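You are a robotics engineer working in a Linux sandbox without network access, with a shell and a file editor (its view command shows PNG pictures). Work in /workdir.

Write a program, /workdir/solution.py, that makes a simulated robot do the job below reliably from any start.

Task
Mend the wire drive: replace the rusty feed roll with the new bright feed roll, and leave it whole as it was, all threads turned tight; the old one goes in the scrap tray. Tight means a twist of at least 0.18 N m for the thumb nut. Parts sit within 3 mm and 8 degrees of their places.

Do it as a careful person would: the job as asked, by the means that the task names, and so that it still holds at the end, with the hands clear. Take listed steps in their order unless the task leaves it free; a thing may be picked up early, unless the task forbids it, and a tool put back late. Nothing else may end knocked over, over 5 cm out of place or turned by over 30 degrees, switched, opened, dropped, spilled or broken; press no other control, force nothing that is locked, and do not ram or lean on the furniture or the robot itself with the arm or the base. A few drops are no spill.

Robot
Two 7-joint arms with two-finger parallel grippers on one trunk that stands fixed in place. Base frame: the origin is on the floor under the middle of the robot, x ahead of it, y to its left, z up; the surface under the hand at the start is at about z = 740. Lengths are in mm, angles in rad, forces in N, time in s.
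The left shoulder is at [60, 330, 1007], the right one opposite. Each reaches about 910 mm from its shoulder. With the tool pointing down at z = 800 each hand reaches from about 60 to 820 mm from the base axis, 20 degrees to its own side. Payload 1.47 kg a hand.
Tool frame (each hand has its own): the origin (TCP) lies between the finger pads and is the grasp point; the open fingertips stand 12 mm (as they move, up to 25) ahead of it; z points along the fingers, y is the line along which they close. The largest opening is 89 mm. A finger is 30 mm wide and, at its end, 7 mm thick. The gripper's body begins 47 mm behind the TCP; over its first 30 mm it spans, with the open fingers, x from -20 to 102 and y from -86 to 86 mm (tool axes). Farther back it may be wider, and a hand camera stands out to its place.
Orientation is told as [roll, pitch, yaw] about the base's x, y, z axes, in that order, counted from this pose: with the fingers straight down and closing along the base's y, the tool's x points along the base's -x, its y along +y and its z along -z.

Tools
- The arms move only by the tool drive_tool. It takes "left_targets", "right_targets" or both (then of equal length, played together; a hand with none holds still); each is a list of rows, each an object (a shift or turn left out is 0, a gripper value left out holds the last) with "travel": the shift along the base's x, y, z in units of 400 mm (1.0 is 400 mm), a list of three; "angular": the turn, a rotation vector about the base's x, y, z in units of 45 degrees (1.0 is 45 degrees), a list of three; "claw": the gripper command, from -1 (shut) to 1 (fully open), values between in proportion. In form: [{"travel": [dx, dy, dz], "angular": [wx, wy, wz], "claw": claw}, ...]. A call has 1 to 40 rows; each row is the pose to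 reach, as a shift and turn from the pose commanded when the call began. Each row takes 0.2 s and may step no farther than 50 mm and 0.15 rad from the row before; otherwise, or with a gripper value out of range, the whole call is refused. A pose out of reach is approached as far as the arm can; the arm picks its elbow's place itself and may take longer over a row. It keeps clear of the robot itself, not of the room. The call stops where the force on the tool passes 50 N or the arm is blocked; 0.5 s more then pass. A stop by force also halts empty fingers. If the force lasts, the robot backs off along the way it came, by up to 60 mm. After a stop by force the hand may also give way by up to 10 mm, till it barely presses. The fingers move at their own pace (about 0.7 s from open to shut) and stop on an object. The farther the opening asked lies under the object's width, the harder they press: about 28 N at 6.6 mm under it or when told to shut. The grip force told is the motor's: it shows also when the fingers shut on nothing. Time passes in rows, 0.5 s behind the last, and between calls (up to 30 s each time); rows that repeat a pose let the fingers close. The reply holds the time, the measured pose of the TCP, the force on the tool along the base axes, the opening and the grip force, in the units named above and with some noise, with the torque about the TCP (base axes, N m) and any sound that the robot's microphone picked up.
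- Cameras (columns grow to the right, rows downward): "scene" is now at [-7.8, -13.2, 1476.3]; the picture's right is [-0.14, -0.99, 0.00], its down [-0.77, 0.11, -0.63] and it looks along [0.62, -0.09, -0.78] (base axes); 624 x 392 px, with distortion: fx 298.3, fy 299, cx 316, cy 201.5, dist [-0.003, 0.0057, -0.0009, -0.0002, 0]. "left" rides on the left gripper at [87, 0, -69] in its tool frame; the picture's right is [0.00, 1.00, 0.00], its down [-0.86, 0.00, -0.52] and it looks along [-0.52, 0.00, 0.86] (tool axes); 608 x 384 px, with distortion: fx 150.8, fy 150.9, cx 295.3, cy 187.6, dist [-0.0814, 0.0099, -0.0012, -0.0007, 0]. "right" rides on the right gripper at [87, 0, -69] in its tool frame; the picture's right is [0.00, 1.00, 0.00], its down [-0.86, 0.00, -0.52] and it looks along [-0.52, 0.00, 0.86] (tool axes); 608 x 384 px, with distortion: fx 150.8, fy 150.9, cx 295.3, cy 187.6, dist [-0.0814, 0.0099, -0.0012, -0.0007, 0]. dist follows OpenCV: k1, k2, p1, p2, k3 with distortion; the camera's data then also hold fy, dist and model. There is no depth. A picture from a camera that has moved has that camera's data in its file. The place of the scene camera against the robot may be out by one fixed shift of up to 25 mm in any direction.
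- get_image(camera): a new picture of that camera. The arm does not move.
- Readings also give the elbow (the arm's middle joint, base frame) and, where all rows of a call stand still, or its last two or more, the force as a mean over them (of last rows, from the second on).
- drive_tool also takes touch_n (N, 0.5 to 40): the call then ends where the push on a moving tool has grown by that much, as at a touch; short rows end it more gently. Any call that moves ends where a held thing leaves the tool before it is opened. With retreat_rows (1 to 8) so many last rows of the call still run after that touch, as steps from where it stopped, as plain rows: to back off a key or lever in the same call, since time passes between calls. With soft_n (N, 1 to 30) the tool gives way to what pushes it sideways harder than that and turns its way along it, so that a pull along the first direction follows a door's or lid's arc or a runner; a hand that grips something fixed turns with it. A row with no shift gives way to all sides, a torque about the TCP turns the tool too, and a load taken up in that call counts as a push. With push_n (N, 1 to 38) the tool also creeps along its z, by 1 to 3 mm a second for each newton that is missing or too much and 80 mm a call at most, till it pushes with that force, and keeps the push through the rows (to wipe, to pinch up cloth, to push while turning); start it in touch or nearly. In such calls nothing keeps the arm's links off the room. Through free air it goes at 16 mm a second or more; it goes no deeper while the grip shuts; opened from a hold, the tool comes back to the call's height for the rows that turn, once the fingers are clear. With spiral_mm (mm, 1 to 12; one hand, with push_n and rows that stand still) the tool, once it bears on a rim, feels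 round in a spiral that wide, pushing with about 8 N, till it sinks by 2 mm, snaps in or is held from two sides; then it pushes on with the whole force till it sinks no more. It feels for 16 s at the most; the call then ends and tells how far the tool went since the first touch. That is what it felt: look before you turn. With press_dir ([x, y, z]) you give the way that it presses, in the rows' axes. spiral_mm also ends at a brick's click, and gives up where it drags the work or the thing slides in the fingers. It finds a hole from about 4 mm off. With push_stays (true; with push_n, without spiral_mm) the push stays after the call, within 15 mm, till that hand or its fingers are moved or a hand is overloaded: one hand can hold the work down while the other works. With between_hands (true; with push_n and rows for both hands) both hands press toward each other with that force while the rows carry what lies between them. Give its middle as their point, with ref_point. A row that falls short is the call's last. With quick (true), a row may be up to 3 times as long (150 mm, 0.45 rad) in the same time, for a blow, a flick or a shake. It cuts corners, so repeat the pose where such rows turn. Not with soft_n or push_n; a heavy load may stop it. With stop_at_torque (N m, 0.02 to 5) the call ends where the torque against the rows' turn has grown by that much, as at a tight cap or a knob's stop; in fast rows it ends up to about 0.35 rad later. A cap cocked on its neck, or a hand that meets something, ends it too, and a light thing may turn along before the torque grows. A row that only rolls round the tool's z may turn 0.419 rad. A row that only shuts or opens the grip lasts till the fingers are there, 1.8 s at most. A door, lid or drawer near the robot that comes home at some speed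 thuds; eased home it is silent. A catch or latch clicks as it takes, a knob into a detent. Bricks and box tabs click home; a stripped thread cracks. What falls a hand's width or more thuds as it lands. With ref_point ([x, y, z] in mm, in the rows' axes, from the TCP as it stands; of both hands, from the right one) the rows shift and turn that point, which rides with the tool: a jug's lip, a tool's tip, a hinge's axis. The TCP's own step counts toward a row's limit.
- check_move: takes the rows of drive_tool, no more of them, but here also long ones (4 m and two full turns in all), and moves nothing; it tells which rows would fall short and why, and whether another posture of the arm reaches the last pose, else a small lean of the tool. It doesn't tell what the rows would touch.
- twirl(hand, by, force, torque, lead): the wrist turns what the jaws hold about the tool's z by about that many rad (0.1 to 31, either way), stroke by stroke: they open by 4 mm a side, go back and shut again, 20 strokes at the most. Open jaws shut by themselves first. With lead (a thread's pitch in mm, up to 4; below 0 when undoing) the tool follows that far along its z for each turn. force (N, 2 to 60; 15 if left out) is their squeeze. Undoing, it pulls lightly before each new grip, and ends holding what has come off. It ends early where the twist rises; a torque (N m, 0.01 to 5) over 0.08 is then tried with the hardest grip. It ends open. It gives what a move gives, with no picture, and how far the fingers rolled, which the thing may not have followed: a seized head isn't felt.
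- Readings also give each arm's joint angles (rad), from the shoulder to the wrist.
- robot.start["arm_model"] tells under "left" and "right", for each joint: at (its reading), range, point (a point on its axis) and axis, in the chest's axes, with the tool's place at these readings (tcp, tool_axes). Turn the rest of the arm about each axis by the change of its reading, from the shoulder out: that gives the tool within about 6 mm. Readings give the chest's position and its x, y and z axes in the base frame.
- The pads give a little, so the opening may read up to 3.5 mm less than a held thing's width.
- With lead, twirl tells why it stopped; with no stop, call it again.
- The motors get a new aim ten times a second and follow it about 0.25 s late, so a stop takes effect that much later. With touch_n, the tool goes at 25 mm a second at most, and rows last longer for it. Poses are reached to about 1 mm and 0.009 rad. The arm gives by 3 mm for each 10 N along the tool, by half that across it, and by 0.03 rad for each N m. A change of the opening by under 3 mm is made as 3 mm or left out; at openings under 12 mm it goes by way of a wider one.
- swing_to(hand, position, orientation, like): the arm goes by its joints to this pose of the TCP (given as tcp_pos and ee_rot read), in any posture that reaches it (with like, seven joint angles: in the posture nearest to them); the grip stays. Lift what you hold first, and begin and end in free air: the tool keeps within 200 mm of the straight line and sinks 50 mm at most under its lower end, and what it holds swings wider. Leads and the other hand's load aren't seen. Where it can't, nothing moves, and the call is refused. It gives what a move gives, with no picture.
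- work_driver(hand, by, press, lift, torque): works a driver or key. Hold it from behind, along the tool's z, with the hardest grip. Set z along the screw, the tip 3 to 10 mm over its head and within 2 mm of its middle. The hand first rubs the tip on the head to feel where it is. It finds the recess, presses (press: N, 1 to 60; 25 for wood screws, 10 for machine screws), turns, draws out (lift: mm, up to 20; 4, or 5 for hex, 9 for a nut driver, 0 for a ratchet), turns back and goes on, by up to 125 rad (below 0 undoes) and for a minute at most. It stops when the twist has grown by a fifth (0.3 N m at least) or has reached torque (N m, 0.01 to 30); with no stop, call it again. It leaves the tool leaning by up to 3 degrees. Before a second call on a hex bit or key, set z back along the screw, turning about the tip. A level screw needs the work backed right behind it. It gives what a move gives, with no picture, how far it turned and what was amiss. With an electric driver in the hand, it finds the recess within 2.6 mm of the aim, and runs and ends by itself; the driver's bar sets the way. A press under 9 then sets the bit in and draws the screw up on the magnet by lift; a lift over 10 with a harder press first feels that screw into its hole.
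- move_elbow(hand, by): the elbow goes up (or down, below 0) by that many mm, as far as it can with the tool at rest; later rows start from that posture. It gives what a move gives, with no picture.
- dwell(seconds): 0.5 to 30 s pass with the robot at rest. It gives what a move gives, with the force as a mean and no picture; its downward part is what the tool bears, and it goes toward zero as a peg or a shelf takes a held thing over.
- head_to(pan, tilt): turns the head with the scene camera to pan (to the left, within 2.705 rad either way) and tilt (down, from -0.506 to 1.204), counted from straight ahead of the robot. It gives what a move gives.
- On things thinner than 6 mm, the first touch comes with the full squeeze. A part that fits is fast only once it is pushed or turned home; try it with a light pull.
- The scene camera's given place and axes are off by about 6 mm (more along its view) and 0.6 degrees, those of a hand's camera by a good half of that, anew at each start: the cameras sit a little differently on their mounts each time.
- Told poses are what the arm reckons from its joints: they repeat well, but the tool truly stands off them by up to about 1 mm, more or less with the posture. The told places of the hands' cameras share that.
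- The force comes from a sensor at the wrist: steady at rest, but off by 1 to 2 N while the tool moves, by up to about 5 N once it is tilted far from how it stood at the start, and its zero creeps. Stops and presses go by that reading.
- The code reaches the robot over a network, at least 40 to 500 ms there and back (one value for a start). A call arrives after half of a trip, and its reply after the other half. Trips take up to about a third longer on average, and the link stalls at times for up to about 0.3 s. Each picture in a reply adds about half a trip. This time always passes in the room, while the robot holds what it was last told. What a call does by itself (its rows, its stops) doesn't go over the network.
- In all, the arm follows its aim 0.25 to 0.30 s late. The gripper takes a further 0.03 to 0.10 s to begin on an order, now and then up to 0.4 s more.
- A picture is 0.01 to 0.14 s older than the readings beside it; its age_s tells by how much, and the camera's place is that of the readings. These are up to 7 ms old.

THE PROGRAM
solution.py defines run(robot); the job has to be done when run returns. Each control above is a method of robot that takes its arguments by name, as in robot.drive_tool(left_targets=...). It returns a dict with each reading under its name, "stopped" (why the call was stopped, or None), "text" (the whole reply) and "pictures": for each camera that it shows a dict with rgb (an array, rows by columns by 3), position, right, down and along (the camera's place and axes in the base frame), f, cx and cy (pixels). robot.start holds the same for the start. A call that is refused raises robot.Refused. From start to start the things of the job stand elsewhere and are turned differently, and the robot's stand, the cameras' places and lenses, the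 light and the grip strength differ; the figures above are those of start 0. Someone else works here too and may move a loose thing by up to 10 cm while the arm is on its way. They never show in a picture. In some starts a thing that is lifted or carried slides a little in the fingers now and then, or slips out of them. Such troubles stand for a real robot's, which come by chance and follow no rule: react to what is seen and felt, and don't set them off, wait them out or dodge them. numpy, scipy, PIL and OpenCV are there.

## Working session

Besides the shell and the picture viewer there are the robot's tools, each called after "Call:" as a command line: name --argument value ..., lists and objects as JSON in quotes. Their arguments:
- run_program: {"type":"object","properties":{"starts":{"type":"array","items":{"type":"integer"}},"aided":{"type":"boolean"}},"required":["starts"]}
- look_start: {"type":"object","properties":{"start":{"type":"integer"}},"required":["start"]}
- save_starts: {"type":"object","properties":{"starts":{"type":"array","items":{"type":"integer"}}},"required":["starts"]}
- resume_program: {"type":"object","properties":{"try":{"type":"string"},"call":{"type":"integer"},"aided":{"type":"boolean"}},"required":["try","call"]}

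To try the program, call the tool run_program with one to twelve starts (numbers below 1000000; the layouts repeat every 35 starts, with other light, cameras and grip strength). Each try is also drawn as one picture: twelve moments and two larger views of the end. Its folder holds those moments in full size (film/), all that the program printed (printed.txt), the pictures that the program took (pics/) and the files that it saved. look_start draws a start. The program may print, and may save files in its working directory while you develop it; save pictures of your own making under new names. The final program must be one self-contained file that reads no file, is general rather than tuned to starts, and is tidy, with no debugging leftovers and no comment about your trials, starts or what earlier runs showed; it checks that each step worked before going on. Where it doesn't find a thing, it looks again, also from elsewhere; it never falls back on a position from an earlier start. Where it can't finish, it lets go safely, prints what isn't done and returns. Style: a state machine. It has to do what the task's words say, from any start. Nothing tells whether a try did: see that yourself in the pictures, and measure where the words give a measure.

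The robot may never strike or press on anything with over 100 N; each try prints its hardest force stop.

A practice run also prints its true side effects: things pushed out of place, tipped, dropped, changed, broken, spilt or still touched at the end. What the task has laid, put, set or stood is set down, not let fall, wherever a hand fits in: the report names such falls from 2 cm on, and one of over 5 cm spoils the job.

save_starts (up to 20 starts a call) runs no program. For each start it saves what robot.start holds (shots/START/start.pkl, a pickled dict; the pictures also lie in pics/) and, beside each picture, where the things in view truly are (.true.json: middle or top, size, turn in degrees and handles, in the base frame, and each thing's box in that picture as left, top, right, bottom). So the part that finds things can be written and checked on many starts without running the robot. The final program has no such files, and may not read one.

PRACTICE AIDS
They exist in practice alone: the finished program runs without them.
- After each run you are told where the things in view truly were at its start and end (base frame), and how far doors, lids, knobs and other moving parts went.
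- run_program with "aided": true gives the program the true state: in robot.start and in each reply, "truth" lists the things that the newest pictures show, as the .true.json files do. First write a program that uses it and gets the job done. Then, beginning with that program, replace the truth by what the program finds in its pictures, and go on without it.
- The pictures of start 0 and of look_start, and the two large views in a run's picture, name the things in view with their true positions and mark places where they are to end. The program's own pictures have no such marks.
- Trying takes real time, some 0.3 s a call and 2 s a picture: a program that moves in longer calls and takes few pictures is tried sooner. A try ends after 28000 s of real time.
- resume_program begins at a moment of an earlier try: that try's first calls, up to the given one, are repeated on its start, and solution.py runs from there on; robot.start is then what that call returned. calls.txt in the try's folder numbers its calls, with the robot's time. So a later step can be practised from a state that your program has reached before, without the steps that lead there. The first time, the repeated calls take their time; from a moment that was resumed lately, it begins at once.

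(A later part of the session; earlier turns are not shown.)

Call:
run_program --starts '[70,71,72,74,75,76]' --aided true

```text
start 70: the program ran to its end; ended at 725 s after 385 calls; force stops 0; side effects: none; picture: runs/025_start70/film.png
truly, at the start (base frame, mm): bright feed roll middle [618.0, 83.0, 817.0], turned -90.0 degrees; bright feed roll middle [487.0, 140.0, 747.0], turned -28.0 degrees; axle bridge middle [618.0, 50.0, 841.0], turned -90.0 degrees; thumb nut middle [618.0, 83.0, 853.0], turned -90.0 degrees; thumb nut middle [618.0, 17.0, 853.0], turned -90.0 degrees; finger guard middle [610.0, 50.0, 865.0], turned -90.0 degrees; rusty feed roll middle [618.0, 17.0, 817.0], turned -90.0 degrees; scrap top [588.0, -210.0, 744.0], turned -90.0 degrees; scrap tray middle [588.0, -210.0, 755.0], turned -90.0 degrees
truly, at the end (base frame, mm): bright feed roll middle [618.0, 83.0, 817.0], turned -90.0 degrees; brass spacer middle [618.0, 83.0, 830.0], turned -90.0 degrees; bright feed roll middle [618.0, 17.0, 817.0], turned 87.0 degrees; brass spacer middle [478.0, 230.0, 746.0], turned -131.0 degrees; axle bridge middle [628.0, 320.0, 744.0], turned -90.0 degrees; thumb nut middle [554.0, 247.0, 747.0], turned -110.0 degrees; thumb nut middle [495.0, -66.0, 747.0], turned -117.0 degrees; finger guard middle [373.0, 20.0, 765.0], turned -105.0 degrees; rusty feed roll middle [585.0, -213.0, 751.0], turned -165.0 degrees; scrap top [588.0, -210.0, 744.0], turned -90.0 degrees; scrap tray middle [588.0, -210.0, 755.0], turned -90.0 degrees
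DROP finger guard TAB [-105, 1, 132] 18
!! 19 lay the finger guard has left the fingers
  seen 38 1.21 r0 [-101, 9] y-182 z-0.0 ASTRAY
  seen 64 1.46 r0 [-245, -29] y-196 z0.1 TABLE
DROP left thumb nut TAB [-11, 33, 157] 114
!! 115 lay the left thumb nut has left the fingers
DROP right thumb nut TAB [0, -33, 155] 182
!! 183 lay the right thumb nut has left the fingers
DROP axle bridge TAB [1, 0, 150] 204
!! 205 lay the axle bridge has left the fingers
DROP spacer TAB [-105, -33, 116] 219
!! 220 lay the spacer has left the fingers
  seen 239 1.33 r0 [-108, -31] y-90 z-0.3 ASTRAY
  seen 265 1.07 r0 [-140, 180] y-109 z-0.2 TABLE
DROP rusty roll TRA [-105, -33, 114] 269
!! 270 lay the rusty roll has left the fingers
  seen 289 1.28 r0 [-105, -33] y-90 z0.6 TABLE
DROP new roll FIT [-12, -33, 156] 310
!! 311 seat the new roll has left the fingers
!! 318 take_off the fingers shut to 9.9 mm on the new roll
  seen 335 1.60 r0 [-75, -27] y-90 z-0.0 ASTRAY
  seen 361 1.56 r0 [-109, 271] y-107 z0.0 TABLE
!! 369 find end of experiment
left: 0

start 71: the program ran to its end; ended at 771 s after 329 calls; force stops 0; side effects: wd guard on the floor; picture: runs/025_start71/film.png
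truly, at the start (base frame, mm): bright feed roll middle [668.0, 133.0, 817.0], turned -90.0 degrees; bright feed roll middle [485.0, 234.0, 747.0], turned 111.0 degrees; axle bridge middle [668.0, 100.0, 841.0], turned -90.0 degrees; thumb nut middle [668.0, 133.0, 853.0], turned -90.0 degrees; thumb nut middle [668.0, 67.0, 853.0], turned -90.0 degrees; finger guard middle [660.0, 100.0, 865.0], turned -90.0 degrees; rusty feed roll middle [668.0, 67.0, 817.0], turned -90.0 degrees; scrap top [638.0, -160.0, 744.0], turned -90.0 degrees
truly, at the end (base frame, mm): bright feed roll middle [668.0, 133.0, 817.0], turned -90.0 degrees; brass spacer middle [668.0, 133.0, 830.0], turned -90.0 degrees; bright feed roll middle [485.0, 234.0, 747.0], turned 111.0 degrees; brass spacer middle [668.0, 67.0, 830.0], turned -90.0 degrees; axle bridge middle [668.0, 100.0, 841.0], turned -90.0 degrees; thumb nut middle [668.0, 133.0, 853.0], turned -90.0 degrees; thumb nut middle [668.0, 67.0, 853.0], turned -90.0 degrees; finger guard middle [536.0, 108.0, 25.0], turned -141.0 degrees; rusty feed roll middle [668.0, 67.0, 817.0], turned -90.0 degrees; scrap top [638.0, -160.0, 744.0], turned -90.0 degrees
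DROP finger guard TAB [-55, 0, 190] 18
!! 19 lay the finger guard has left the fingers
!! 175 search the finger guard is not to be found
!! 327 search the finger guard is not to be found
left: 12

start 72: the program ran to its end; ended at 1007 s after 548 calls; force stops 0; side effects: none; picture: runs/025_start72/film.png
truly, at the start (base frame, mm): bright feed roll middle [668.0, 83.0, 817.0], turned -90.0 degrees; bright feed roll middle [504.0, 161.0, 747.0], turned 137.0 degrees; axle bridge middle [668.0, 50.0, 841.0], turned -90.0 degrees; thumb nut middle [668.0, 83.0, 853.0], turned -90.0 degrees; thumb nut middle [668.0, 17.0, 853.0], turned -90.0 degrees; finger guard middle [660.0, 50.0, 865.0], turned -90.0 degrees; rusty feed roll middle [668.0, 17.0, 817.0], turned -90.0 degrees; scrap top [638.0, -210.0, 744.0], turned -90.0 degrees; scrap tray middle [638.0, -210.0, 755.0], turned -90.0 degrees
truly, at the end (base frame, mm): bright feed roll middle [668.0, 83.0, 817.0], turned -90.0 degrees; brass spacer middle [668.0, 83.0, 830.0], turned -90.0 degrees; bright feed roll middle [504.0, 161.0, 747.0], turned 137.0 degrees; brass spacer middle [590.0, 26.0, 749.0], turned -104.0 degrees; axle bridge middle [663.0, 275.0, 744.0], turned -90.0 degrees; thumb nut middle [557.0, 230.0, 747.0], turned -168.0 degrees; thumb nut middle [544.0, -70.0, 747.0], turned -139.0 degrees; finger guard middle [422.0, 5.0, 765.0], turned -106.0 degrees; rusty feed roll middle [668.0, 17.0, 817.0], turned -90.0 degrees; scrap top [638.0, -210.0, 744.0], turned -90.0 degrees
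DROP finger guard TAB [-140, -11, 85] 18
!! 19 lay the finger guard has left the fingers
  seen 37 1.21 r0 [-138, -12] y-181 z0.4 ASTRAY
  seen 63 1.47 r0 [-246, -45] y-197 z0.4 TABLE
DROP left thumb nut TAB [-105, 33, 119] 119
!! 120 lay the left thumb nut has left the fingers
  seen 139 1.42 r0 [-108, 30] y144 z-0.0 ASTRAY
  seen 165 1.43 r0 [-111, 179] y-101 z-0.2 TABLE
DROP right thumb nut TAB [-105, -33, 137] 215
!! 216 lay the right thumb nut has left the fingers
  seen 235 1.44 r0 [-105, -33] y137 z-0.1 ASTRAY
  seen 261 1.49 r0 [-124, -121] y-106 z-0.0 TABLE
DROP axle bridge TAB [0, 0, 153] 265
!! 266 lay the axle bridge has left the fingers
DROP spacer TAB [-27, -33, 155] 281
!! 282 lay the spacer has left the fingers
!! 289 take_off the fingers shut to 10.0 mm on the spacer
  seen 314 0.68 r1 [-83, -29] y-15 z6.0 ASTRAY
!! 319 rescue the fingers shut to 0.0 mm on the spacer
!! 428 search the spacer is not to be found
!! 538 search the spacer is not to be found
left: 8

start 74: the program ran to its end; ended at 876 s after 461 calls; force stops 0; side effects: none; picture: runs/025_start74/film.png
truly, at the start (base frame, mm): bright feed roll middle [618.0, 33.0, 817.0], turned -90.0 degrees; bright feed roll middle [535.0, 220.0, 747.0], turned -179.0 degrees; axle bridge middle [618.0, 0.0, 841.0], turned -90.0 degrees; thumb nut middle [618.0, 33.0, 853.0], turned -90.0 degrees; thumb nut middle [618.0, -33.0, 853.0], turned -90.0 degrees; finger guard middle [610.0, 0.0, 865.0], turned -90.0 degrees; rusty feed roll middle [618.0, -33.0, 817.0], turned -90.0 degrees; scrap top [588.0, -260.0, 744.0], turned -90.0 degrees
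truly, at the end (base frame, mm): bright feed roll middle [618.0, 33.0, 817.0], turned -90.0 degrees; brass spacer middle [618.0, 33.0, 830.0], turned -90.0 degrees; bright feed roll middle [535.0, 220.0, 747.0], turned -179.0 degrees; brass spacer middle [618.0, -33.0, 830.0], turned -90.0 degrees; axle bridge middle [540.0, 77.0, 744.0], turned -101.0 degrees; thumb nut middle [494.0, 120.0, 747.0], turned -166.0 degrees; thumb nut middle [493.0, -120.0, 747.0], turned 160.0 degrees; finger guard middle [374.0, 1.0, 765.0], turned -90.0 degrees; rusty feed roll middle [618.0, -33.0, 817.0], turned -90.0 degrees; scrap top [588.0, -260.0, 744.0], turned -90.0 degrees; scrap tray middle [588.0, -260.0, 755.0], turned -90.0 degrees
DROP finger guard TAB [-31, 1, 190] 18
!! 19 lay the finger guard has left the fingers
DROP left thumb nut TAB [-7, 33, 157] 84
!! 85 lay the left thumb nut has left the fingers
DROP right thumb nut TAB [-105, -33, 134] 158
!! 159 lay the right thumb nut has left the fingers
  seen 180 1.59 r0 [-103, -30] y141 z-1.2 ASTRAY
  seen 206 1.66 r0 [-125, -120] y-113 z-1.3 TABLE
DROP axle bridge TAB [-56, 96, 120] 210
!! 211 lay the axle bridge has left the fingers
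  seen 229 1.21 r0 [-78, 78] y-11 z-1.0 ASTRAY
!! 229 rescue the fingers have no room at the axle bridge
  seen 246 0.74 r0 [-78, 78] y-11 z-0.8 ASTRAY
!! 246 rescue the fingers have no room at the axle bridge
!! 349 search the axle bridge is not to be found
!! 453 search the axle bridge is not to be found
left: 9

start 75: the program ran to its end; ended at 1203 s after 624 calls; force stops 0; side effects: none; picture: runs/025_start75/film.png
truly, at the start (base frame, mm): bright feed roll middle [618.0, 133.0, 817.0], turned -90.0 degrees; bright feed roll middle [586.0, 296.0, 747.0], turned -141.0 degrees; axle bridge middle [618.0, 100.0, 841.0], turned -90.0 degrees; thumb nut middle [618.0, 133.0, 853.0], turned -90.0 degrees; thumb nut middle [618.0, 67.0, 853.0], turned -90.0 degrees; finger guard middle [610.0, 100.0, 865.0], turned -90.0 degrees; rusty feed roll middle [618.0, 67.0, 817.0], turned -90.0 degrees; scrap top [588.0, -160.0, 744.0], turned -90.0 degrees; scrap tray middle [588.0, -160.0, 755.0], turned -90.0 degrees
truly, at the end (base frame, mm): bright feed roll middle [618.0, 133.0, 817.0], turned -90.0 degrees; brass spacer middle [618.0, 133.0, 830.0], turned -90.0 degrees; bright feed roll middle [586.0, 296.0, 747.0], turned -141.0 degrees; brass spacer middle [618.0, 67.0, 830.0], turned -90.0 degrees; axle bridge middle [536.0, 101.0, 744.0], turned -91.0 degrees; thumb nut middle [494.0, -11.0, 747.0], turned -126.0 degrees; thumb nut middle [404.0, 24.0, 747.0], turned -67.0 degrees; finger guard middle [350.0, -73.0, 765.0], turned 142.0 degrees; rusty feed roll middle [618.0, 67.0, 817.0], turned -90.0 degrees; scrap top [588.0, -160.0, 744.0], turned -90.0 degrees; scrap tray middle [588.0, -160.0, 755.0], turned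 -90.0 degrees
DROP finger guard TAB [-52, 0, 190] 18
!! 19 lay the finger guard has left the fingers
  seen 37 1.01 r2 [-121, 3] y-6 z6.0 ASTRAY
  seen 63 1.04 r2 [-245, -89] y-93 z6.0 ASTRAY
  seen 91 1.25 r1 [-258, -147] y-115 z0.0 ASTRAY
  seen 120 1.16 r0 [-269, -173] y-129 z-2.3 TABLE
DROP left thumb nut TAB [-42, 34, 157] 172
!! 173 lay the left thumb nut has left the fingers
  seen 192 1.40 r0 [-74, -33] y145 z-0.6 ASTRAY
  seen 218 1.55 r0 [-124, -112] y-104 z-0.6 TABLE
DROP right thumb nut TAB [-105, -33, 155] 268
!! 269 lay the right thumb nut has left the fingers
  seen 288 1.53 rH [-117, -78] y142 z0.0 ASTRAY
  seen 316 1.58 r0 [-214, -77] y-114 z-0.6 TABLE
DROP axle bridge TAB [-84, 0, 154] 320
!! 321 lay the axle bridge has left the fingers
  seen 340 1.17 r0 [-82, 1] y-181 z-0.8 ASTRAY
!! 340 rescue the fingers have no room at the axle bridge
  seen 357 0.71 r0 [-82, 1] y-181 z-0.6 ASTRAY
!! 357 rescue the fingers have no room at the axle bridge
!! 486 search the axle bridge is not to be found
!! 616 search the axle bridge is not to be found
left: 9

start 76: the program ran to its end; ended at 885 s after 482 calls; force stops 0; side effects: none; picture: runs/025_start76/film.png
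truly, at the start (base frame, mm): bright feed roll middle [618.0, 83.0, 817.0], turned -90.0 degrees; bright feed roll middle [434.0, 241.0, 747.0], turned -123.0 degrees; axle bridge middle [618.0, 50.0, 841.0], turned -90.0 degrees; thumb nut middle [618.0, 83.0, 853.0], turned -90.0 degrees; thumb nut middle [618.0, 17.0, 853.0], turned -90.0 degrees; finger guard middle [610.0, 50.0, 865.0], turned -90.0 degrees; rusty feed roll middle [618.0, 17.0, 817.0], turned -90.0 degrees; scrap top [588.0, -210.0, 744.0], turned -90.0 degrees
truly, at the end (base frame, mm): bright feed roll middle [618.0, 83.0, 817.0], turned -90.0 degrees; brass spacer middle [618.0, 83.0, 830.0], turned -90.0 degrees; bright feed roll middle [618.0, 17.0, 817.0], turned 101.0 degrees; brass spacer middle [479.0, 170.0, 746.0], turned -131.0 degrees; axle bridge middle [612.0, 290.0, 744.0], turned -109.0 degrees; thumb nut middle [525.0, 238.0, 747.0], turned -28.0 degrees; thumb nut middle [493.0, -69.0, 747.0], turned -84.0 degrees; finger guard middle [372.0, 21.0, 765.0], turned -110.0 degrees; rusty feed roll middle [586.0, -207.0, 751.0], turned -75.0 degrees; scrap top [588.0, -210.0, 744.0], turned -90.0 degrees; scrap tray middle [588.0, -210.0, 755.0], turned -90.0 degrees
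DROP finger guard TAB [-163, -12, 84] 18
!! 19 lay the finger guard has left the fingers
  seen 38 1.26 r0 [-150, -12] y-181 z0.2 ASTRAY
  seen 64 1.40 r0 [-245, -29] y-200 z-0.1 TABLE
DROP left thumb nut TAB [-76, 34, 157] 114
!! 115 lay the left thumb nut has left the fingers
  seen 134 1.39 r0 [-73, 32] y135 z-0.4 ASTRAY
  seen 160 1.44 r0 [-93, 187] y-102 z-0.6 TABLE
DROP right thumb nut TAB [-82, -33, 157] 216
!! 217 lay the right thumb nut has left the fingers
  seen 236 1.50 r0 [-87, -34] y129 z-0.8 ASTRAY
  seen 262 1.59 r0 [-125, -120] y-108 z-0.5 TABLE
DROP axle bridge TAB [-105, 0, 139] 266
!! 267 lay the axle bridge has left the fingers
  seen 286 1.21 r0 [-150, -5] y-163 z-0.2 ASTRAY
  seen 312 1.07 r0 [-6, 239] y-200 z-0.2 TABLE
DROP spacer TAB [-105, -33, 146] 316
!! 317 lay the spacer has left the fingers
  seen 335 1.24 r0 [-106, -32] y-90 z-0.3 ASTRAY
!! 354 search swing_to was refused: it found no way there; nothing moved
  seen 373 1.04 r0 [-140, 120] y-109 z-0.5 TABLE
DROP rusty roll TRA [0, -33, 150] 377
!! 378 lay the rusty roll has left the fingers
DROP new roll FIT [-147, 85, 52] 409
!! 410 seat the new roll has left the fingers
  seen 429 1.04 r0 [-156, 98] y-90 z5.9 ASTRAY
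  seen 457 1.51 r0 [-109, 275] y-94 z0.2 TABLE
!! 465 find end of experiment
left: 0
```

```bash
cd /workdir && ls && wc -l src/*.py && cat build.sh && cat src/a_vision.py
```

```text
__pycache__
build.sh
core.py
drop.py
drop2.py
dv.py
e1.py
e2.py
e3.py
e4.py
ed.py
fix0.npy
kin.py
lg.sh
lib.py
o.txt
pics
runs
shots
show.py
solution.py
spy.py
src
src_v1
src_v2
start0
t1.py
t10.py
t11.py
t12.py
t13.py
t14.py
t15.py
t16.py
t17.py
t18.py
t19.py
t2.py
t20.py
t21.py
t22.py
t23.py
t24.py
t25.py
t26.py
t27.pkl
t27.py
t28.py
t3.py
t4.py
t5.py
t6.py
t7.py
t8.py
t9.py
tr.sh
tv.py
v
vis0.py
  353 src/a_vision.py
  181 src/b_things.py
  315 src/c_hand.py
  714 src/d_job.py
 1563 total
#!/bin/bash
# build.sh dev|final
cd /workdir
cat src/a_vision.py src/b_things.py src/c_hand.py src/d_job.py > core.py
python3 -m py_compile core.py || exit 1
if [ "$1" = final ]; then cp core.py solution.py; else
cat > solution.py <<'F'
import sys; sys.path.insert(0,'/workdir')
import core, spy
def run(robot): spy.run(core,robot)
F
echo "# $(md5sum core.py)" >> solution.py
fi
"""Mend the wire drive: swap its rusty feed roll for the new one.

The guard, both thumb nuts, the bridge and one spacer come off and are laid on the table. The
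rusty roll goes into the scrap tray, the new one onto its axle, and the rest goes back in reverse.
Lengths are in mm, angles in rad, forces in N. A pose in the plane is [x, y, yaw].
"""
from collections import Counter
from dataclasses import dataclass, field, replace
from enum import Enum, auto
from functools import lru_cache
from itertools import product

import cv2
import numpy as np
from scipy.optimize import least_squares
from scipy.spatial.transform import Rotation

TABLE = 740.0
QUARTER = np.pi / 2


# ------------------------------------------------------------------------------------- geometry

def turned(points, angle):
    """Points of the plane, turned about the origin."""
    c, s = np.cos(angle), np.sin(angle)
    return np.asarray(points, float) @ np.array([[c, s], [-s, c]])


def wrapped(angle, period=2 * np.pi):
    return (angle + period / 2) % period - period / 2


def gap(a, b):
    """Level distance between two points or poses."""
    return float(np.hypot(a[0] - b[0], a[1] - b[1]))


def grid(centre, half, step):
    """Points of the plane in a rectangle, as rows (x) by columns (y) by 2."""
    axes = [c + step * np.arange(-(h // step), h // step + 1) for c, h in zip(centre, half)]
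    return np.stack(np.meshgrid(*axes, indexing='ij'), -1).astype(float)


def lifted(points, z):
    return np.concatenate([points, np.broadcast_to(z, points.shape[:-1])[..., None]], -1)


@dataclass(frozen=True)
class Box:
    """An upright box with rounded corners."""
    size_x: float
    size_y: float
    foot: float
    top: float
    radius: float = 0.0
    x: float = 0.0
    y: float = 0.0
    yaw: float = 0.0

    def at(self, pose, z=0.0):
        x, y = turned([self.x, self.y], pose[2]) + pose[:2]
        return replace(self, x=x, y=y, yaw=self.yaw + pose[2], foot=self.foot + z, top=self.top + z)

    def distance(self, points):
        """Level distance of points from the box's side, below 0 inside."""
        core = np.array([self.size_x, self.size_y]) / 2 - self.radius
        d = abs(turned(points[..., :2] - [self.x, self.y], -self.yaw)) - core
        return np.linalg.norm(np.maximum(d, 0), axis=-1) + np.minimum(d.max(-1), 0) - self.radius

    def hides(self, eye, points):
        """Whether the box stands between the eye and each point."""
        start = np.append(turned(eye[:2] - [self.x, self.y], -self.yaw), eye[2])
        way = lifted(turned(points[..., :2] - eye[:2], -self.yaw), points[..., 2] - eye[2]) + 1e-9
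        low = (np.array([-self.size_x / 2, -self.size_y / 2, self.foot]) - start) / way
        high = (np.array([self.size_x / 2, self.size_y / 2, self.top]) - start) / way
        enter, leave = np.minimum(low, high).max(-1), np.maximum(low, high).min(-1)
        return (enter < leave) & (enter < 1) & (leave > 0)

    def outline(self, step=1.5):
        """Points round the box's side, and the outward normal at each."""
        core = np.array([self.size_x, self.size_y]) / 2 - self.radius
        count = max(1, int(self.radius * QUARTER / step))
        angles = (np.arange(4 * count) + 0.5) * QUARTER / count
        normals = [np.c_[np.cos(angles), np.sin(angles)]]
        points = [np.sign(normals[0]) * core]
        for normal in np.array([[1, 0], [0, 1], [-1, 0], [0, -1]]):
            along = normal[::-1] * core
            count = int(2 * abs(along).max() / step)
            shares = (np.arange(count) + 0.5) * 2 / max(count, 1) - 1
            points.append(normal * core + shares[:, None] * along)
            normals.append(np.tile(normal, (count, 1)))
        normals = np.vstack(normals)
        points = np.vstack(points) + self.radius * normals
        return turned(points, self.yaw) + [self.x, self.y], turned(normals, self.yaw)

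    def hull(self):
        """Points on the box's underside, and on its side for some way up."""
        rim = self.outline(6)[0]
        floor = grid((self.x, self.y), [np.hypot(self.size_x, self.size_y) / 2] * 2, 8).reshape(-1, 2)
        return np.vstack([lifted(floor[self.distance(floor) < 0], self.foot),
                          *(lifted(rim, min(self.foot + rise, self.top)) for rise in (0, 15, 35, 65, 120, 200)
                            if self.foot + rise < self.top + 15)])


def disc(diameter, foot, top):
    return Box(diameter, diameter, foot, top, diameter / 2)


def clearance(points, obstacles):
    """The least distance from points to obstacles; passing over one counts for a little more."""
    return min(np.maximum(box.distance(points), points[:, 2] - box.top + 3).min() for box in obstacles)


def passing_height(boxes, start, end, obstacles, margin=12):
    """The least height at which boxes pass over all obstacles on the way from one pose to another."""
    poses = np.linspace(start, end, 2 + int(gap(start, end) / 15 + abs(end[2] - start[2]) / 0.15))
    height = -np.inf
    for box in boxes:
        points = box.outline(8)[0]
        swept = np.vstack([turned(points, yaw) + (x, y) for x, y, yaw in poses])
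        for obstacle in obstacles:
            if obstacle.top - box.foot + margin > height and obstacle.distance(swept).min() < margin:
                height = obstacle.top - box.foot + margin
    return height


# --------------------------------------------------------------------------------------- seeing

# Mean and spread of each colour's redness, blueness and log brightness, with the table as white.
COLOURS = {
    'green': ((-0.115, -0.01, -1.05), (0.05, 0.06, 0.6)),
    'orange': ((0.24, -0.11, -0.45), (0.07, 0.06, 0.6)),
    'red': ((0.31, 0.0, -0.7), (0.13, 0.06, 0.9)),
    'pink': ((0.08, -0.01, -0.2), (0.035, 0.05, 0.6)),
    'rust': ((0.15, -0.055, -0.75), (0.05, 0.04, 0.6)),
    'blue': ((-0.09, 0.22, -0.6), (0.07, 0.10, 0.7)),
    'brass': ((0.05, -0.14, -0.3), (0.05, 0.07, 0.7)),
    'black': ((0.0, 0.02, -1.45), (0.06, 0.06, 0.5)),
    'steel': ((-0.01, 0.02, 0.0), (0.06, 0.07, 0.7)),
}
# Mixes of red, green and blue that are higher on a thing than round it, for finding its edge.
TINTS = {
    'green': (-1, 0, 0), 'orange': (1, -1, 0), 'red': (1, -1, 0), 'rust': (1, -1, 0), 'blue': (-1, 0, 1),
    'unblue': (1, 0, -1), 'brass': (0.5, 0.5, -1), 'black': (-0.33, -0.33, -0.33),
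}


def finger_reach(width):
    """How far the fingertips stand ahead of the TCP at an opening."""
    return np.interp(width, [20, 37, 55, 70, 89], [25.2, 24.5, 22.2, 18.8, 12.1])


class View:
    """A picture with its camera; for a hand's camera also the hand that hides part of it."""

    def __init__(self, picture, hand=None):
        self.eye = np.array(picture['position'], float) - (hand.camera_offset if hand else 0)
        self.axes = np.array([picture['right'], picture['down'], picture['along']], float)
        self.focal = np.array([picture['f'], picture.get('fy', picture['f'])])
        self.middle = np.array([picture['cx'], picture['cy']])
        self.dist = picture.get('dist', np.zeros(5))
        self.mount = hand.mount if hand else np.zeros(6)
        self.tool = (hand.position, hand.rotation, hand.width) if hand else None
        self.rgb = picture['rgb'].astype(np.float32)
        table = lifted(grid((520, 0), (240, 400), 12), TABLE)
        samples = self.sample(self.rgb, table)[self.sees(table)]
        if len(samples) < 20:
            samples = self.rgb.reshape(-1, 3)
        light = samples.sum(1)
        self.rgb /= np.median(samples[light >= np.percentile(light, 40)], 0).clip(1)

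    def project(self, points):
        """Pixels of points; mount is the camera's shift and turn from its told place."""
        q = (points - self.eye) @ self.axes.T - self.mount[:3]
        q = q @ Rotation.from_rotvec(self.mount[3:]).as_matrix()
        x, y = (np.clip(q[..., i] / np.maximum(q[..., 2], 1), -3, 3) for i in (0, 1))
        k1, k2, p1, p2, k3 = self.dist
        r = x * x + y * y
        gain = 1 + r * (k1 + r * (k2 + r * k3))
        bent = [x * gain + 2 * p1 * x * y + p2 * (r + 2 * x * x),
                y * gain + 2 * p2 * x * y + p1 * (r + 2 * y * y)]
        return np.stack(bent, -1) * self.focal + self.middle

    def sample(self, image, points):
        pixels = self.project(points).astype(np.float32)
        return cv2.remap(image, pixels[..., 0], pixels[..., 1], cv2.INTER_LINEAR)

    def sees(self, points, screens=()):
        """Whether each point is in the picture, hidden neither by the hand nor by a screen."""
        q, pixels = (points - self.eye) @ self.axes.T, self.project(points)
        seen = (q[..., 2] > 20) & (np.hypot(q[..., 0], q[..., 1]) < 2 * q[..., 2])
        seen &= ((pixels > 8) & (pixels < np.array(self.rgb.shape[1::-1]) - 8)).all(-1)
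        for screen in screens:
            seen &= ~screen.hides(self.eye, points)
        if self.tool:
            position, rotation, width = self.tool
            eye, local = (self.eye - position) @ rotation, (points - position) @ rotation
            local[..., 1] = abs(local[..., 1])
            tip = finger_reach(width)
            for part in (Box(34, 18, -60, tip + 3, y=width / 2 + 7),
                         Box(36, 60, -60, tip - 35, y=width / 2 + 30), Box(44, 100, -90, -44)):
                seen &= ~part.hides(eye, local)
        return seen

    def unshaded(self, places, z, screens):
        """Whether each place of a level grid at height z is in view."""
        seen, step = np.uint8(self.sees(lifted(places, z))), places[1, 0, 0] - places[0, 0, 0]
        for screen in screens:
            if screen.top > z:
                rim = screen.outline(8)[0] - self.eye[:2]
                shadow = np.vstack([self.eye[:2] + rim * (self.eye[2] - z) / max(self.eye[2] - height, 10)
                                    for height in (max(screen.foot, z), screen.top)])
                cells = np.int32(np.round((shadow - places[0, 0]) / step))
                cv2.fillConvexPoly(seen, cv2.convexHull(cells[:, ::-1].copy()), 0)
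        return seen > 0

    def channel(self, name, points):
        """How much the picture at a grid of points has of a colour, of 'shade' or of 'detail'."""
        rgb = self.sample(self.rgb, points)
        total = rgb.sum(-1) + 0.1
        red, blue = (rgb[..., 0] - rgb[..., 1]) / total, (rgb[..., 2] - rgb[..., 1]) / total
        light = np.log(total / 3.1)
        if name == 'shade':
            return -light
        if name == 'detail':
            return abs(light - cv2.blur(light, (5, 5)))
        mean, spread = np.float32(COLOURS[name])
        return np.exp(-0.5 * (((np.stack([red, blue, light], -1) - mean) / spread) ** 2).sum(-1))

    def edges(self, tint, points, outward, reach):
        """Where the tint falls most steeply near each outline point: pixel, normal, found."""
        pixels = self.project(points)
        along = self.project(points + lifted(turned(outward, QUARTER), 0)) - pixels
        normals = turned(along, QUARTER) / np.linalg.norm(along, axis=1, keepdims=True).clip(1e-6)
        outside = self.project(points + lifted(outward, 0)) - pixels
        normals *= np.sign((outside * normals).sum(1, keepdims=True))
        steps = np.arange(-reach - 1.5, reach + 1.51, 0.25)
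        line = (pixels[:, None] + steps[:, None] * normals[:, None]).astype(np.float32)
        image = cv2.GaussianBlur(self.rgb @ np.float32(TINTS[tint]), (0, 0), 0.6)
        profile = cv2.remap(image, line[..., 0], line[..., 1], cv2.INTER_CUBIC)
        fall = profile[:, :-6] - profile[:, 6:]
        best = fall[:, 1:-1].argmax(1) + 1
        before, peak, after = (fall[np.arange(len(best)), best + i] for i in (-1, 0, 1))
        shift = np.clip(0.5 * (before - after) / np.minimum(before - 2 * peak + after, -1e-9), -1, 1)
        found = (peak >= before) & (peak >= after) & (peak > 0.04)
        return pixels + (steps[best + 3] + 0.25 * shift)[:, None] * normals, normals, found


@dataclass(frozen=True)
class Blob:
    """A level patch that has more of a channel than a band round it, which begins a margin away."""
    channel: str
    patch: Box
    margin: float = 0.0
    band: float = 0.0
    contrast: float = 0.7
    enclosed: bool = False      # whether the band has less on every side, not just on the whole
    least: float = 0.0          # what it scores even where it does not show

    @property
    def reach(self):
        return np.hypot(self.patch.size_x, self.patch.size_y) / 2 + self.margin + self.band

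    def score(self, values, seen, step, yaw):
        """How well it shows with its middle at each place of a grid."""
        away = replace(self.patch, x=0, y=0, yaw=yaw).distance(grid((0, 0), (self.reach, self.reach), step))

        def mean(mask, needed):
            kernel = np.float32(mask / mask.sum())
            share = cv2.filter2D(seen, -1, kernel)
            return cv2.filter2D(values, -1, kernel) / share.clip(needed), share >= needed
        inside, valid = mean(away <= 0, 0.6)
        if self.band:
            band = abs(away - self.margin - self.band / 2) <= self.band / 2
            outside, enough = mean(band, 0.7 if self.enclosed else 0.3)
            outside = cv2.dilate(inside, np.uint8(band)) if self.enclosed else outside
            inside, valid = inside - outside, valid & enough
        return np.clip(valid * inside / self.contrast, self.least, 2)

    def scores(self, values, seen, step, yaws):
        """How well it shows for a thing at each yaw and each place of a grid."""
        scores, score = [], None
        for yaw in yaws:
            if score is None or self.patch.size_x != self.patch.size_y:
                score = self.score(values, seen, step, yaw)
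            rows, columns = turned([self.patch.x, self.patch.y], yaw) / step
            scores.append(cv2.warpAffine(score, np.array([[1, 0, -columns], [0, 1, -rows]]), score.shape[::-1]))
        return np.array(scores)


def section(views, channel, places, z, screens):
    """What the views agree on of a channel in a level grid at height z, and where enough of them see it."""
    seen = np.array([view.unshaded(places, z, screens) for view in views])
    values = np.array([view.channel(channel, lifted(places, z)) for view in views])
    count = seen.sum(0)
    enough = count >= min(2, len(views))
    agreed = (np.where(seen, values, 9).min(0) + (values * seen).sum(0) / count.clip(1)) / 2
    return np.float32(agreed * enough), np.float32(enough)


def detect(views, blobs, centre, half, heights=(TABLE,), yaws=(0.0,), screens=(), step=2.0):
    """Where in a rectangle all blobs show, standing at one of the heights: (score, pose, z), best first."""
    extent = max(np.hypot(blob.patch.x, blob.patch.y) + blob.reach for blob in blobs)
    places = grid(centre, np.add(half, extent), step)
    scores = np.ones((len(heights), len(yaws), *places.shape[:2]), np.float32)
    for level, z in zip(scores, heights):
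        for blob in blobs:
            values, seen = section(views, blob.channel, places, z + blob.patch.top, screens)
            level *= blob.scores(values, seen, step, yaws) ** (1 / len(blobs))
    best = scores.max((0, 1)) * (abs(places - centre[:2]) <= half).all(-1)
    peaks = (best > 0.3) & (best >= cv2.dilate(best, np.ones((15, 15))))
    found = []
    for i, j in zip(*np.nonzero(peaks)):
        level, turn = np.unravel_index(scores[..., i, j].argmax(), scores.shape[:2])
        found.append((best[i, j], np.append(places[i, j], yaws[turn]), heights[level]))
    return sorted(found, key=lambda entry: -entry[0])


def fit(views, model, guess, spread, reaches=(4, 2, 1.5), screens=()):
    """Fit outlines to the views' edges. model(values) lists (tint, box) for each view.

    Returns the values, and the share of the outlines in view that has an edge on it.
    """
    values = guess = np.array(guess, float)

    def silhouette(view, box, near=None):
        points, outward = box.outline()
        if near is None:
            near = ((view.eye[:2] - points) * outward).sum(1) > 0
        return lifted(points, np.where(near, box.foot, box.top)), outward, near

    def misfits(trial):
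        outlines = model(trial)
        return np.concatenate([
            ((views[i].project(silhouette(views[i], outlines[i][j][1], near)[0]) - pixels) * normals).sum(1)[used]
            for i, j, near, pixels, normals, used in matches])

    def cost(trial, scale):
        off = misfits(trial) / scale
        return np.append(0.3 * np.sign(off) * np.sqrt(np.log1p(off ** 2)), (trial - guess) / spread)

    for reach in reaches:
        matches, in_view = [], 0
        for i, (view, outlines) in enumerate(zip(views, model(values))):
            for j, (tint, box) in enumerate(outlines):
                points, outward, near = silhouette(view, box)
                pixels, normals, found = view.edges(tint, points, outward, reach)
                seen = view.sees(points, [screen for screen in screens if screen.foot > box.top])
                matches.append((i, j, near, pixels, normals, found & seen))
                in_view += seen.sum()
        values = least_squares(cost, values, x_scale=spread, args=(max(0.3, reach / 6),)).x
    return values, (abs(misfits(values)) < 1).sum() / max(in_view, 1)
```

```bash
cd /workdir && cat src/b_things.py
```

```text
# --------------------------------------------------------------------------------------- things

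@dataclass(frozen=True)
class Rest:
    """A way in which a part can lie. Heights count from what it lies on."""
    blobs: tuple        # what it is found by
    yaws: tuple         # the yaws that look different
    grip: tuple         # the middle of where the pads take it
    width: float        # between the fingers
    turn: float = 0.0   # from x toward z, to bring it upright; the fingers then close along y, else along x
    alike: int = 1      # how many times in a full turn the rest repeats


@dataclass(frozen=True)
class Kind:
    """A sort of part. Heights count from its own foot."""
    body: tuple         # boxes for the room that it takes, the widest first
    rests: tuple        # the first is upright
    outlines: tuple     # (tint, box): what it is measured by
    opening: float      # of the fingers on the drive
    seat: float         # height of its foot above the table when it is in place
    entry: float        # how much higher it first meets its axle or pins

    @property
    def upright(self):
        return self.rests[0]

    @property
    def round(self):
        return self.body[0].size_x == self.body[0].size_y

    @property
    def length(self):
        return self.body[0].size_y

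    @property
    def height(self):
        return self.body[-1].top

    @property
    def hang(self):
        """The height of the TCP while the part is held."""
        return self.upright.grip[2] + FINGER - BITE


FINGER = 25     # how far the shut fingertips stand ahead of the TCP
BITE = 5        # how far they reach past the middle of a grip


def patch(size_x, size_y, z, x=0.0, y=0.0):
    return Box(size_x, size_y, z, z, x=x, y=y)


def spot(diameter, z, x=0.0, y=0.0):
    return Box(diameter, diameter, z, z, diameter / 2, x, y)


def fan(count, span=np.pi):
    return tuple((np.arange(count) - count // 2) * span / count)


def sockets(x, z, contrast, least):
    return tuple(Blob('shade', spot(14, z, x, y), 5, 8, contrast, least=least) for y in (84, -84))


HANDLE = Box(15.3, 30.8, 31.5, 49, 2)
GUARD = Kind((Box(64, 192, 0, 32), HANDLE), (
    Rest((Blob('orange', patch(14, 30, 42), 6, 10), *sockets(0, 14, 0.2, 0.4)), fan(30), (0, 0, 38.5), 16, alike=2),
    Rest((Blob('orange', patch(18, 30, 33, 11), 6, 10), *sockets(-8, 15, 0.25, 0)),
         fan(60, 2 * np.pi), (21, 0, 35), 31, 0.82),
    Rest((Blob('pink', patch(16, 30, 13, 7), 6, 10), *sockets(-11, 35, 0.8, 0)),
         fan(60, 2 * np.pi), (-15, 84, 39), 16, 1.35),
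    Rest((Blob('pink', patch(14, 30, 10), 6, 10), *sockets(0, 40, 0.8, 0)), fan(30), (0, 84, 42), 16, 0.7, 2),
), (('orange', HANDLE),), 36, 100, 15)

NUT_RIM = Box(26, 26, 4, 15, 13)
NUT = Kind((disc(27, 0, 15),), (
    Rest((Blob('shade', spot(6, 15), 4.5, 2, 0.4, True), Blob('black', spot(25, 10))),
         fan(1), (0, 0, 9), 26.7, alike=24),
    Rest((Blob('black', patch(14, 24, 13), 3, 8),), fan(12), (0, 0, 13), 26.7, 1.05),
), (('black', NUT_RIM),), 39, 105, 11)
NUT_HEADLONG = Rest((), fan(1), (0, 0, 7), 26.7, 1.5, 24)

BRIDGE = Kind((Box(24, 90, 0, 9, 12),), (
    Rest((Blob('blue', Box(22, 88, 6, 6, 11), 5, 8),), fan(20), (0, 0, 6.5), 24, alike=2),
), (('blue', Box(23.5, 89, 9, 9, 11.7)), ('unblue', spot(9, 9, y=33)), ('unblue', spot(9, 9, y=-33))), 40, 96, 20)

SPACER = Kind((disc(20, 0, 12),), (
    Rest((Blob('shade', spot(8, 12), 2.5, 3, 0.5), Blob('brass', spot(20, 10), 4, 8, 0.5)),
         fan(1), (0, 0, 7), 20, alike=24),
    Rest((Blob('brass', patch(11, 18, 10), 3, 8),), fan(12), (0, 0, 10), 20, 1.05, 2),
), (('brass', spot(20, 12)), ('black', spot(11.3, 12))), 36, 84, 32)

ROLL_BORE = Blob('shade', spot(8, 14), 7, 3, 0.6, True)
RUSTY_ROLL = Kind((disc(37, 0, 14),), (
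    Rest((replace(ROLL_BORE, least=0.2), Blob('rust', spot(34, 10), 5, 8)), fan(1), (0, 0, 7), 37, alike=24),
    Rest((Blob('rust', patch(13, 33, 18), 3, 8),), fan(12), (0, 0, 18), 37, 1.05, 2),
), (('rust', spot(35.5, 14)), ('black', spot(10.5, 14))), 48, 70, 46)
BRIGHT_ROLL = replace(RUSTY_ROLL, outlines=(('black', spot(10.5, 14)),), rests=(
    replace(RUSTY_ROLL.rests[0], blobs=(ROLL_BORE, Blob('steel', spot(34, 14)))),
    replace(RUSTY_ROLL.rests[1], blobs=(Blob('detail', patch(14, 28, 30), 6, 8, 0.09), Blob('steel', patch(12, 20, 34)),
                                        Blob('shade', patch(2.5, 14, 36), 1, 3, 0.25, least=0.3)))))

TRAY = Box(100, 120, 0, 30, 10)
TRAY_BLOBS = (Blob('red', Box(90, 110, 22, 22, 10), 15, 15),)
TRAY_FLOOR = 4
TRAY_BODY = (replace(TRAY, top=TRAY_FLOOR), *(Box(4, 120, 0, 30, x=x) for x in (48, -48)),
             *(Box(100, 4, 0, 30, y=y) for y in (58, -58)))

# The drive, from the table's top midway between its axles; x points to its back.
AXLES = (33.0, -33.0)
GUARD_X = -8.0
PLATE = Box(153.5, 249, 0, 4.7, 2, x=22.8)
DECK = Box(146, 212, 46, 61, x=25)
DRIVE_BLOBS = (Blob('green', patch(18, 236, 4, x=-42), 6, 14, 0.4),
               Blob('orange', patch(14, 30, 142, x=GUARD_X), 10, 10))
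DRIVE_SIDE = (                          # one of its two mirrored halves
    Box(14, 14, 0, 10, 7, -44, 114), Box(14, 14, 0, 10, 7, 89, 114),        # bolts in the plate
    Box(48, 48, 60, 70, 24, y=33), Box(10, 10, 60, 116, 5, y=33),           # gear and axle
    Box(16, 16, 60, 100, 8, GUARD_X, 84), Box(7, 7, 60, 114, 3, GUARD_X, 84),   # post and pin for the guard
    Box(15, 15, 60, 83, x=18.5, y=73), Box(7, 42, 73, 81, x=18.5, y=80),    # wire guide
    Box(28, 92, 60, 78, x=74, y=46), Box(32, 32, 60, 90, 16, 75, 41))       # pressure arm and its roller
DRIVE_BODY = (PLATE, Box(138, 200, 0, 60, 10, x=25), disc(30, 60, 70), Box(30, 40, 0, 60, x=95),
              *(replace(box, y=side * box.y) for box in DRIVE_SIDE for side in (1, -1)))
TABLE_TOP = Box(800, 1300, -40, 0)
LEAFLET = tuple(Box(300, 620, 0, top, x=front + 150) for front, top in ((100, 30), (122, 70), (150, 130), (195, 270)))


class Place(Enum):
    DRIVE = auto()      # on its axle or pins
    FITTED = auto()     # put back there, and checked
    TABLE = auto()      # upright, with room for the fingers
    TRAY = auto()
    HAND = auto()
    ASTRAY = auto()     # seen lying in some other way
    LOST = auto()


@dataclass(frozen=True)
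class Sighting:
    score: float
    rest: Rest
    pose: np.ndarray
    z: float


@dataclass(eq=False)
class Part:
    name: str
    kind: Kind
    home: tuple                     # x, y on the drive
    place: Place = Place.DRIVE
    pose: np.ndarray = field(default_factory=lambda: np.zeros(3))   # where it last was off the drive
    seen: Sighting = None           # while it is astray
    misses: list = field(default_factory=list)      # where it was reached for in vain since it last moved

    def missed_at(self, pose):
        return sum(gap(pose, miss) < 12 for miss in self.misses)


def measure(views, kind, pose, z, spread_z=1e-3):
    """The exact pose and height of a part that lies flat, and how well its outlines fit."""
    def model(values):
        return [[(tint, box.at(values, values[3])) for tint, box in kind.outlines]] * len(views)
    values, quality = fit(views, model, np.append(pose, z), np.array([5, 5, 1e-3 if kind.round else 0.2, spread_z]))
    return values[:3], values[3], quality


def calibrate(views, drive):
    """The mount of the views' camera and the drive's pose, from its base plate and guard handle."""
    def model(values):
        for view in views:
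            view.mount = values[3:]
        handle = replace(HANDLE, x=GUARD_X).at(values, TABLE + GUARD.seat)
        return [[('green', PLATE.at(values, TABLE)), ('orange', handle)]] * len(views)
    spread = np.array([10, 10, 0.1, 3, 3, 5, 0.003, 0.003, 0.003])
    values, quality = fit(views, model, np.append(drive, np.zeros(6)), spread, (14, 10, 7, 5, 3, 2, 1.5),
                          [DECK.at(drive, TABLE)])
    return values[:3], values[3:], quality
```

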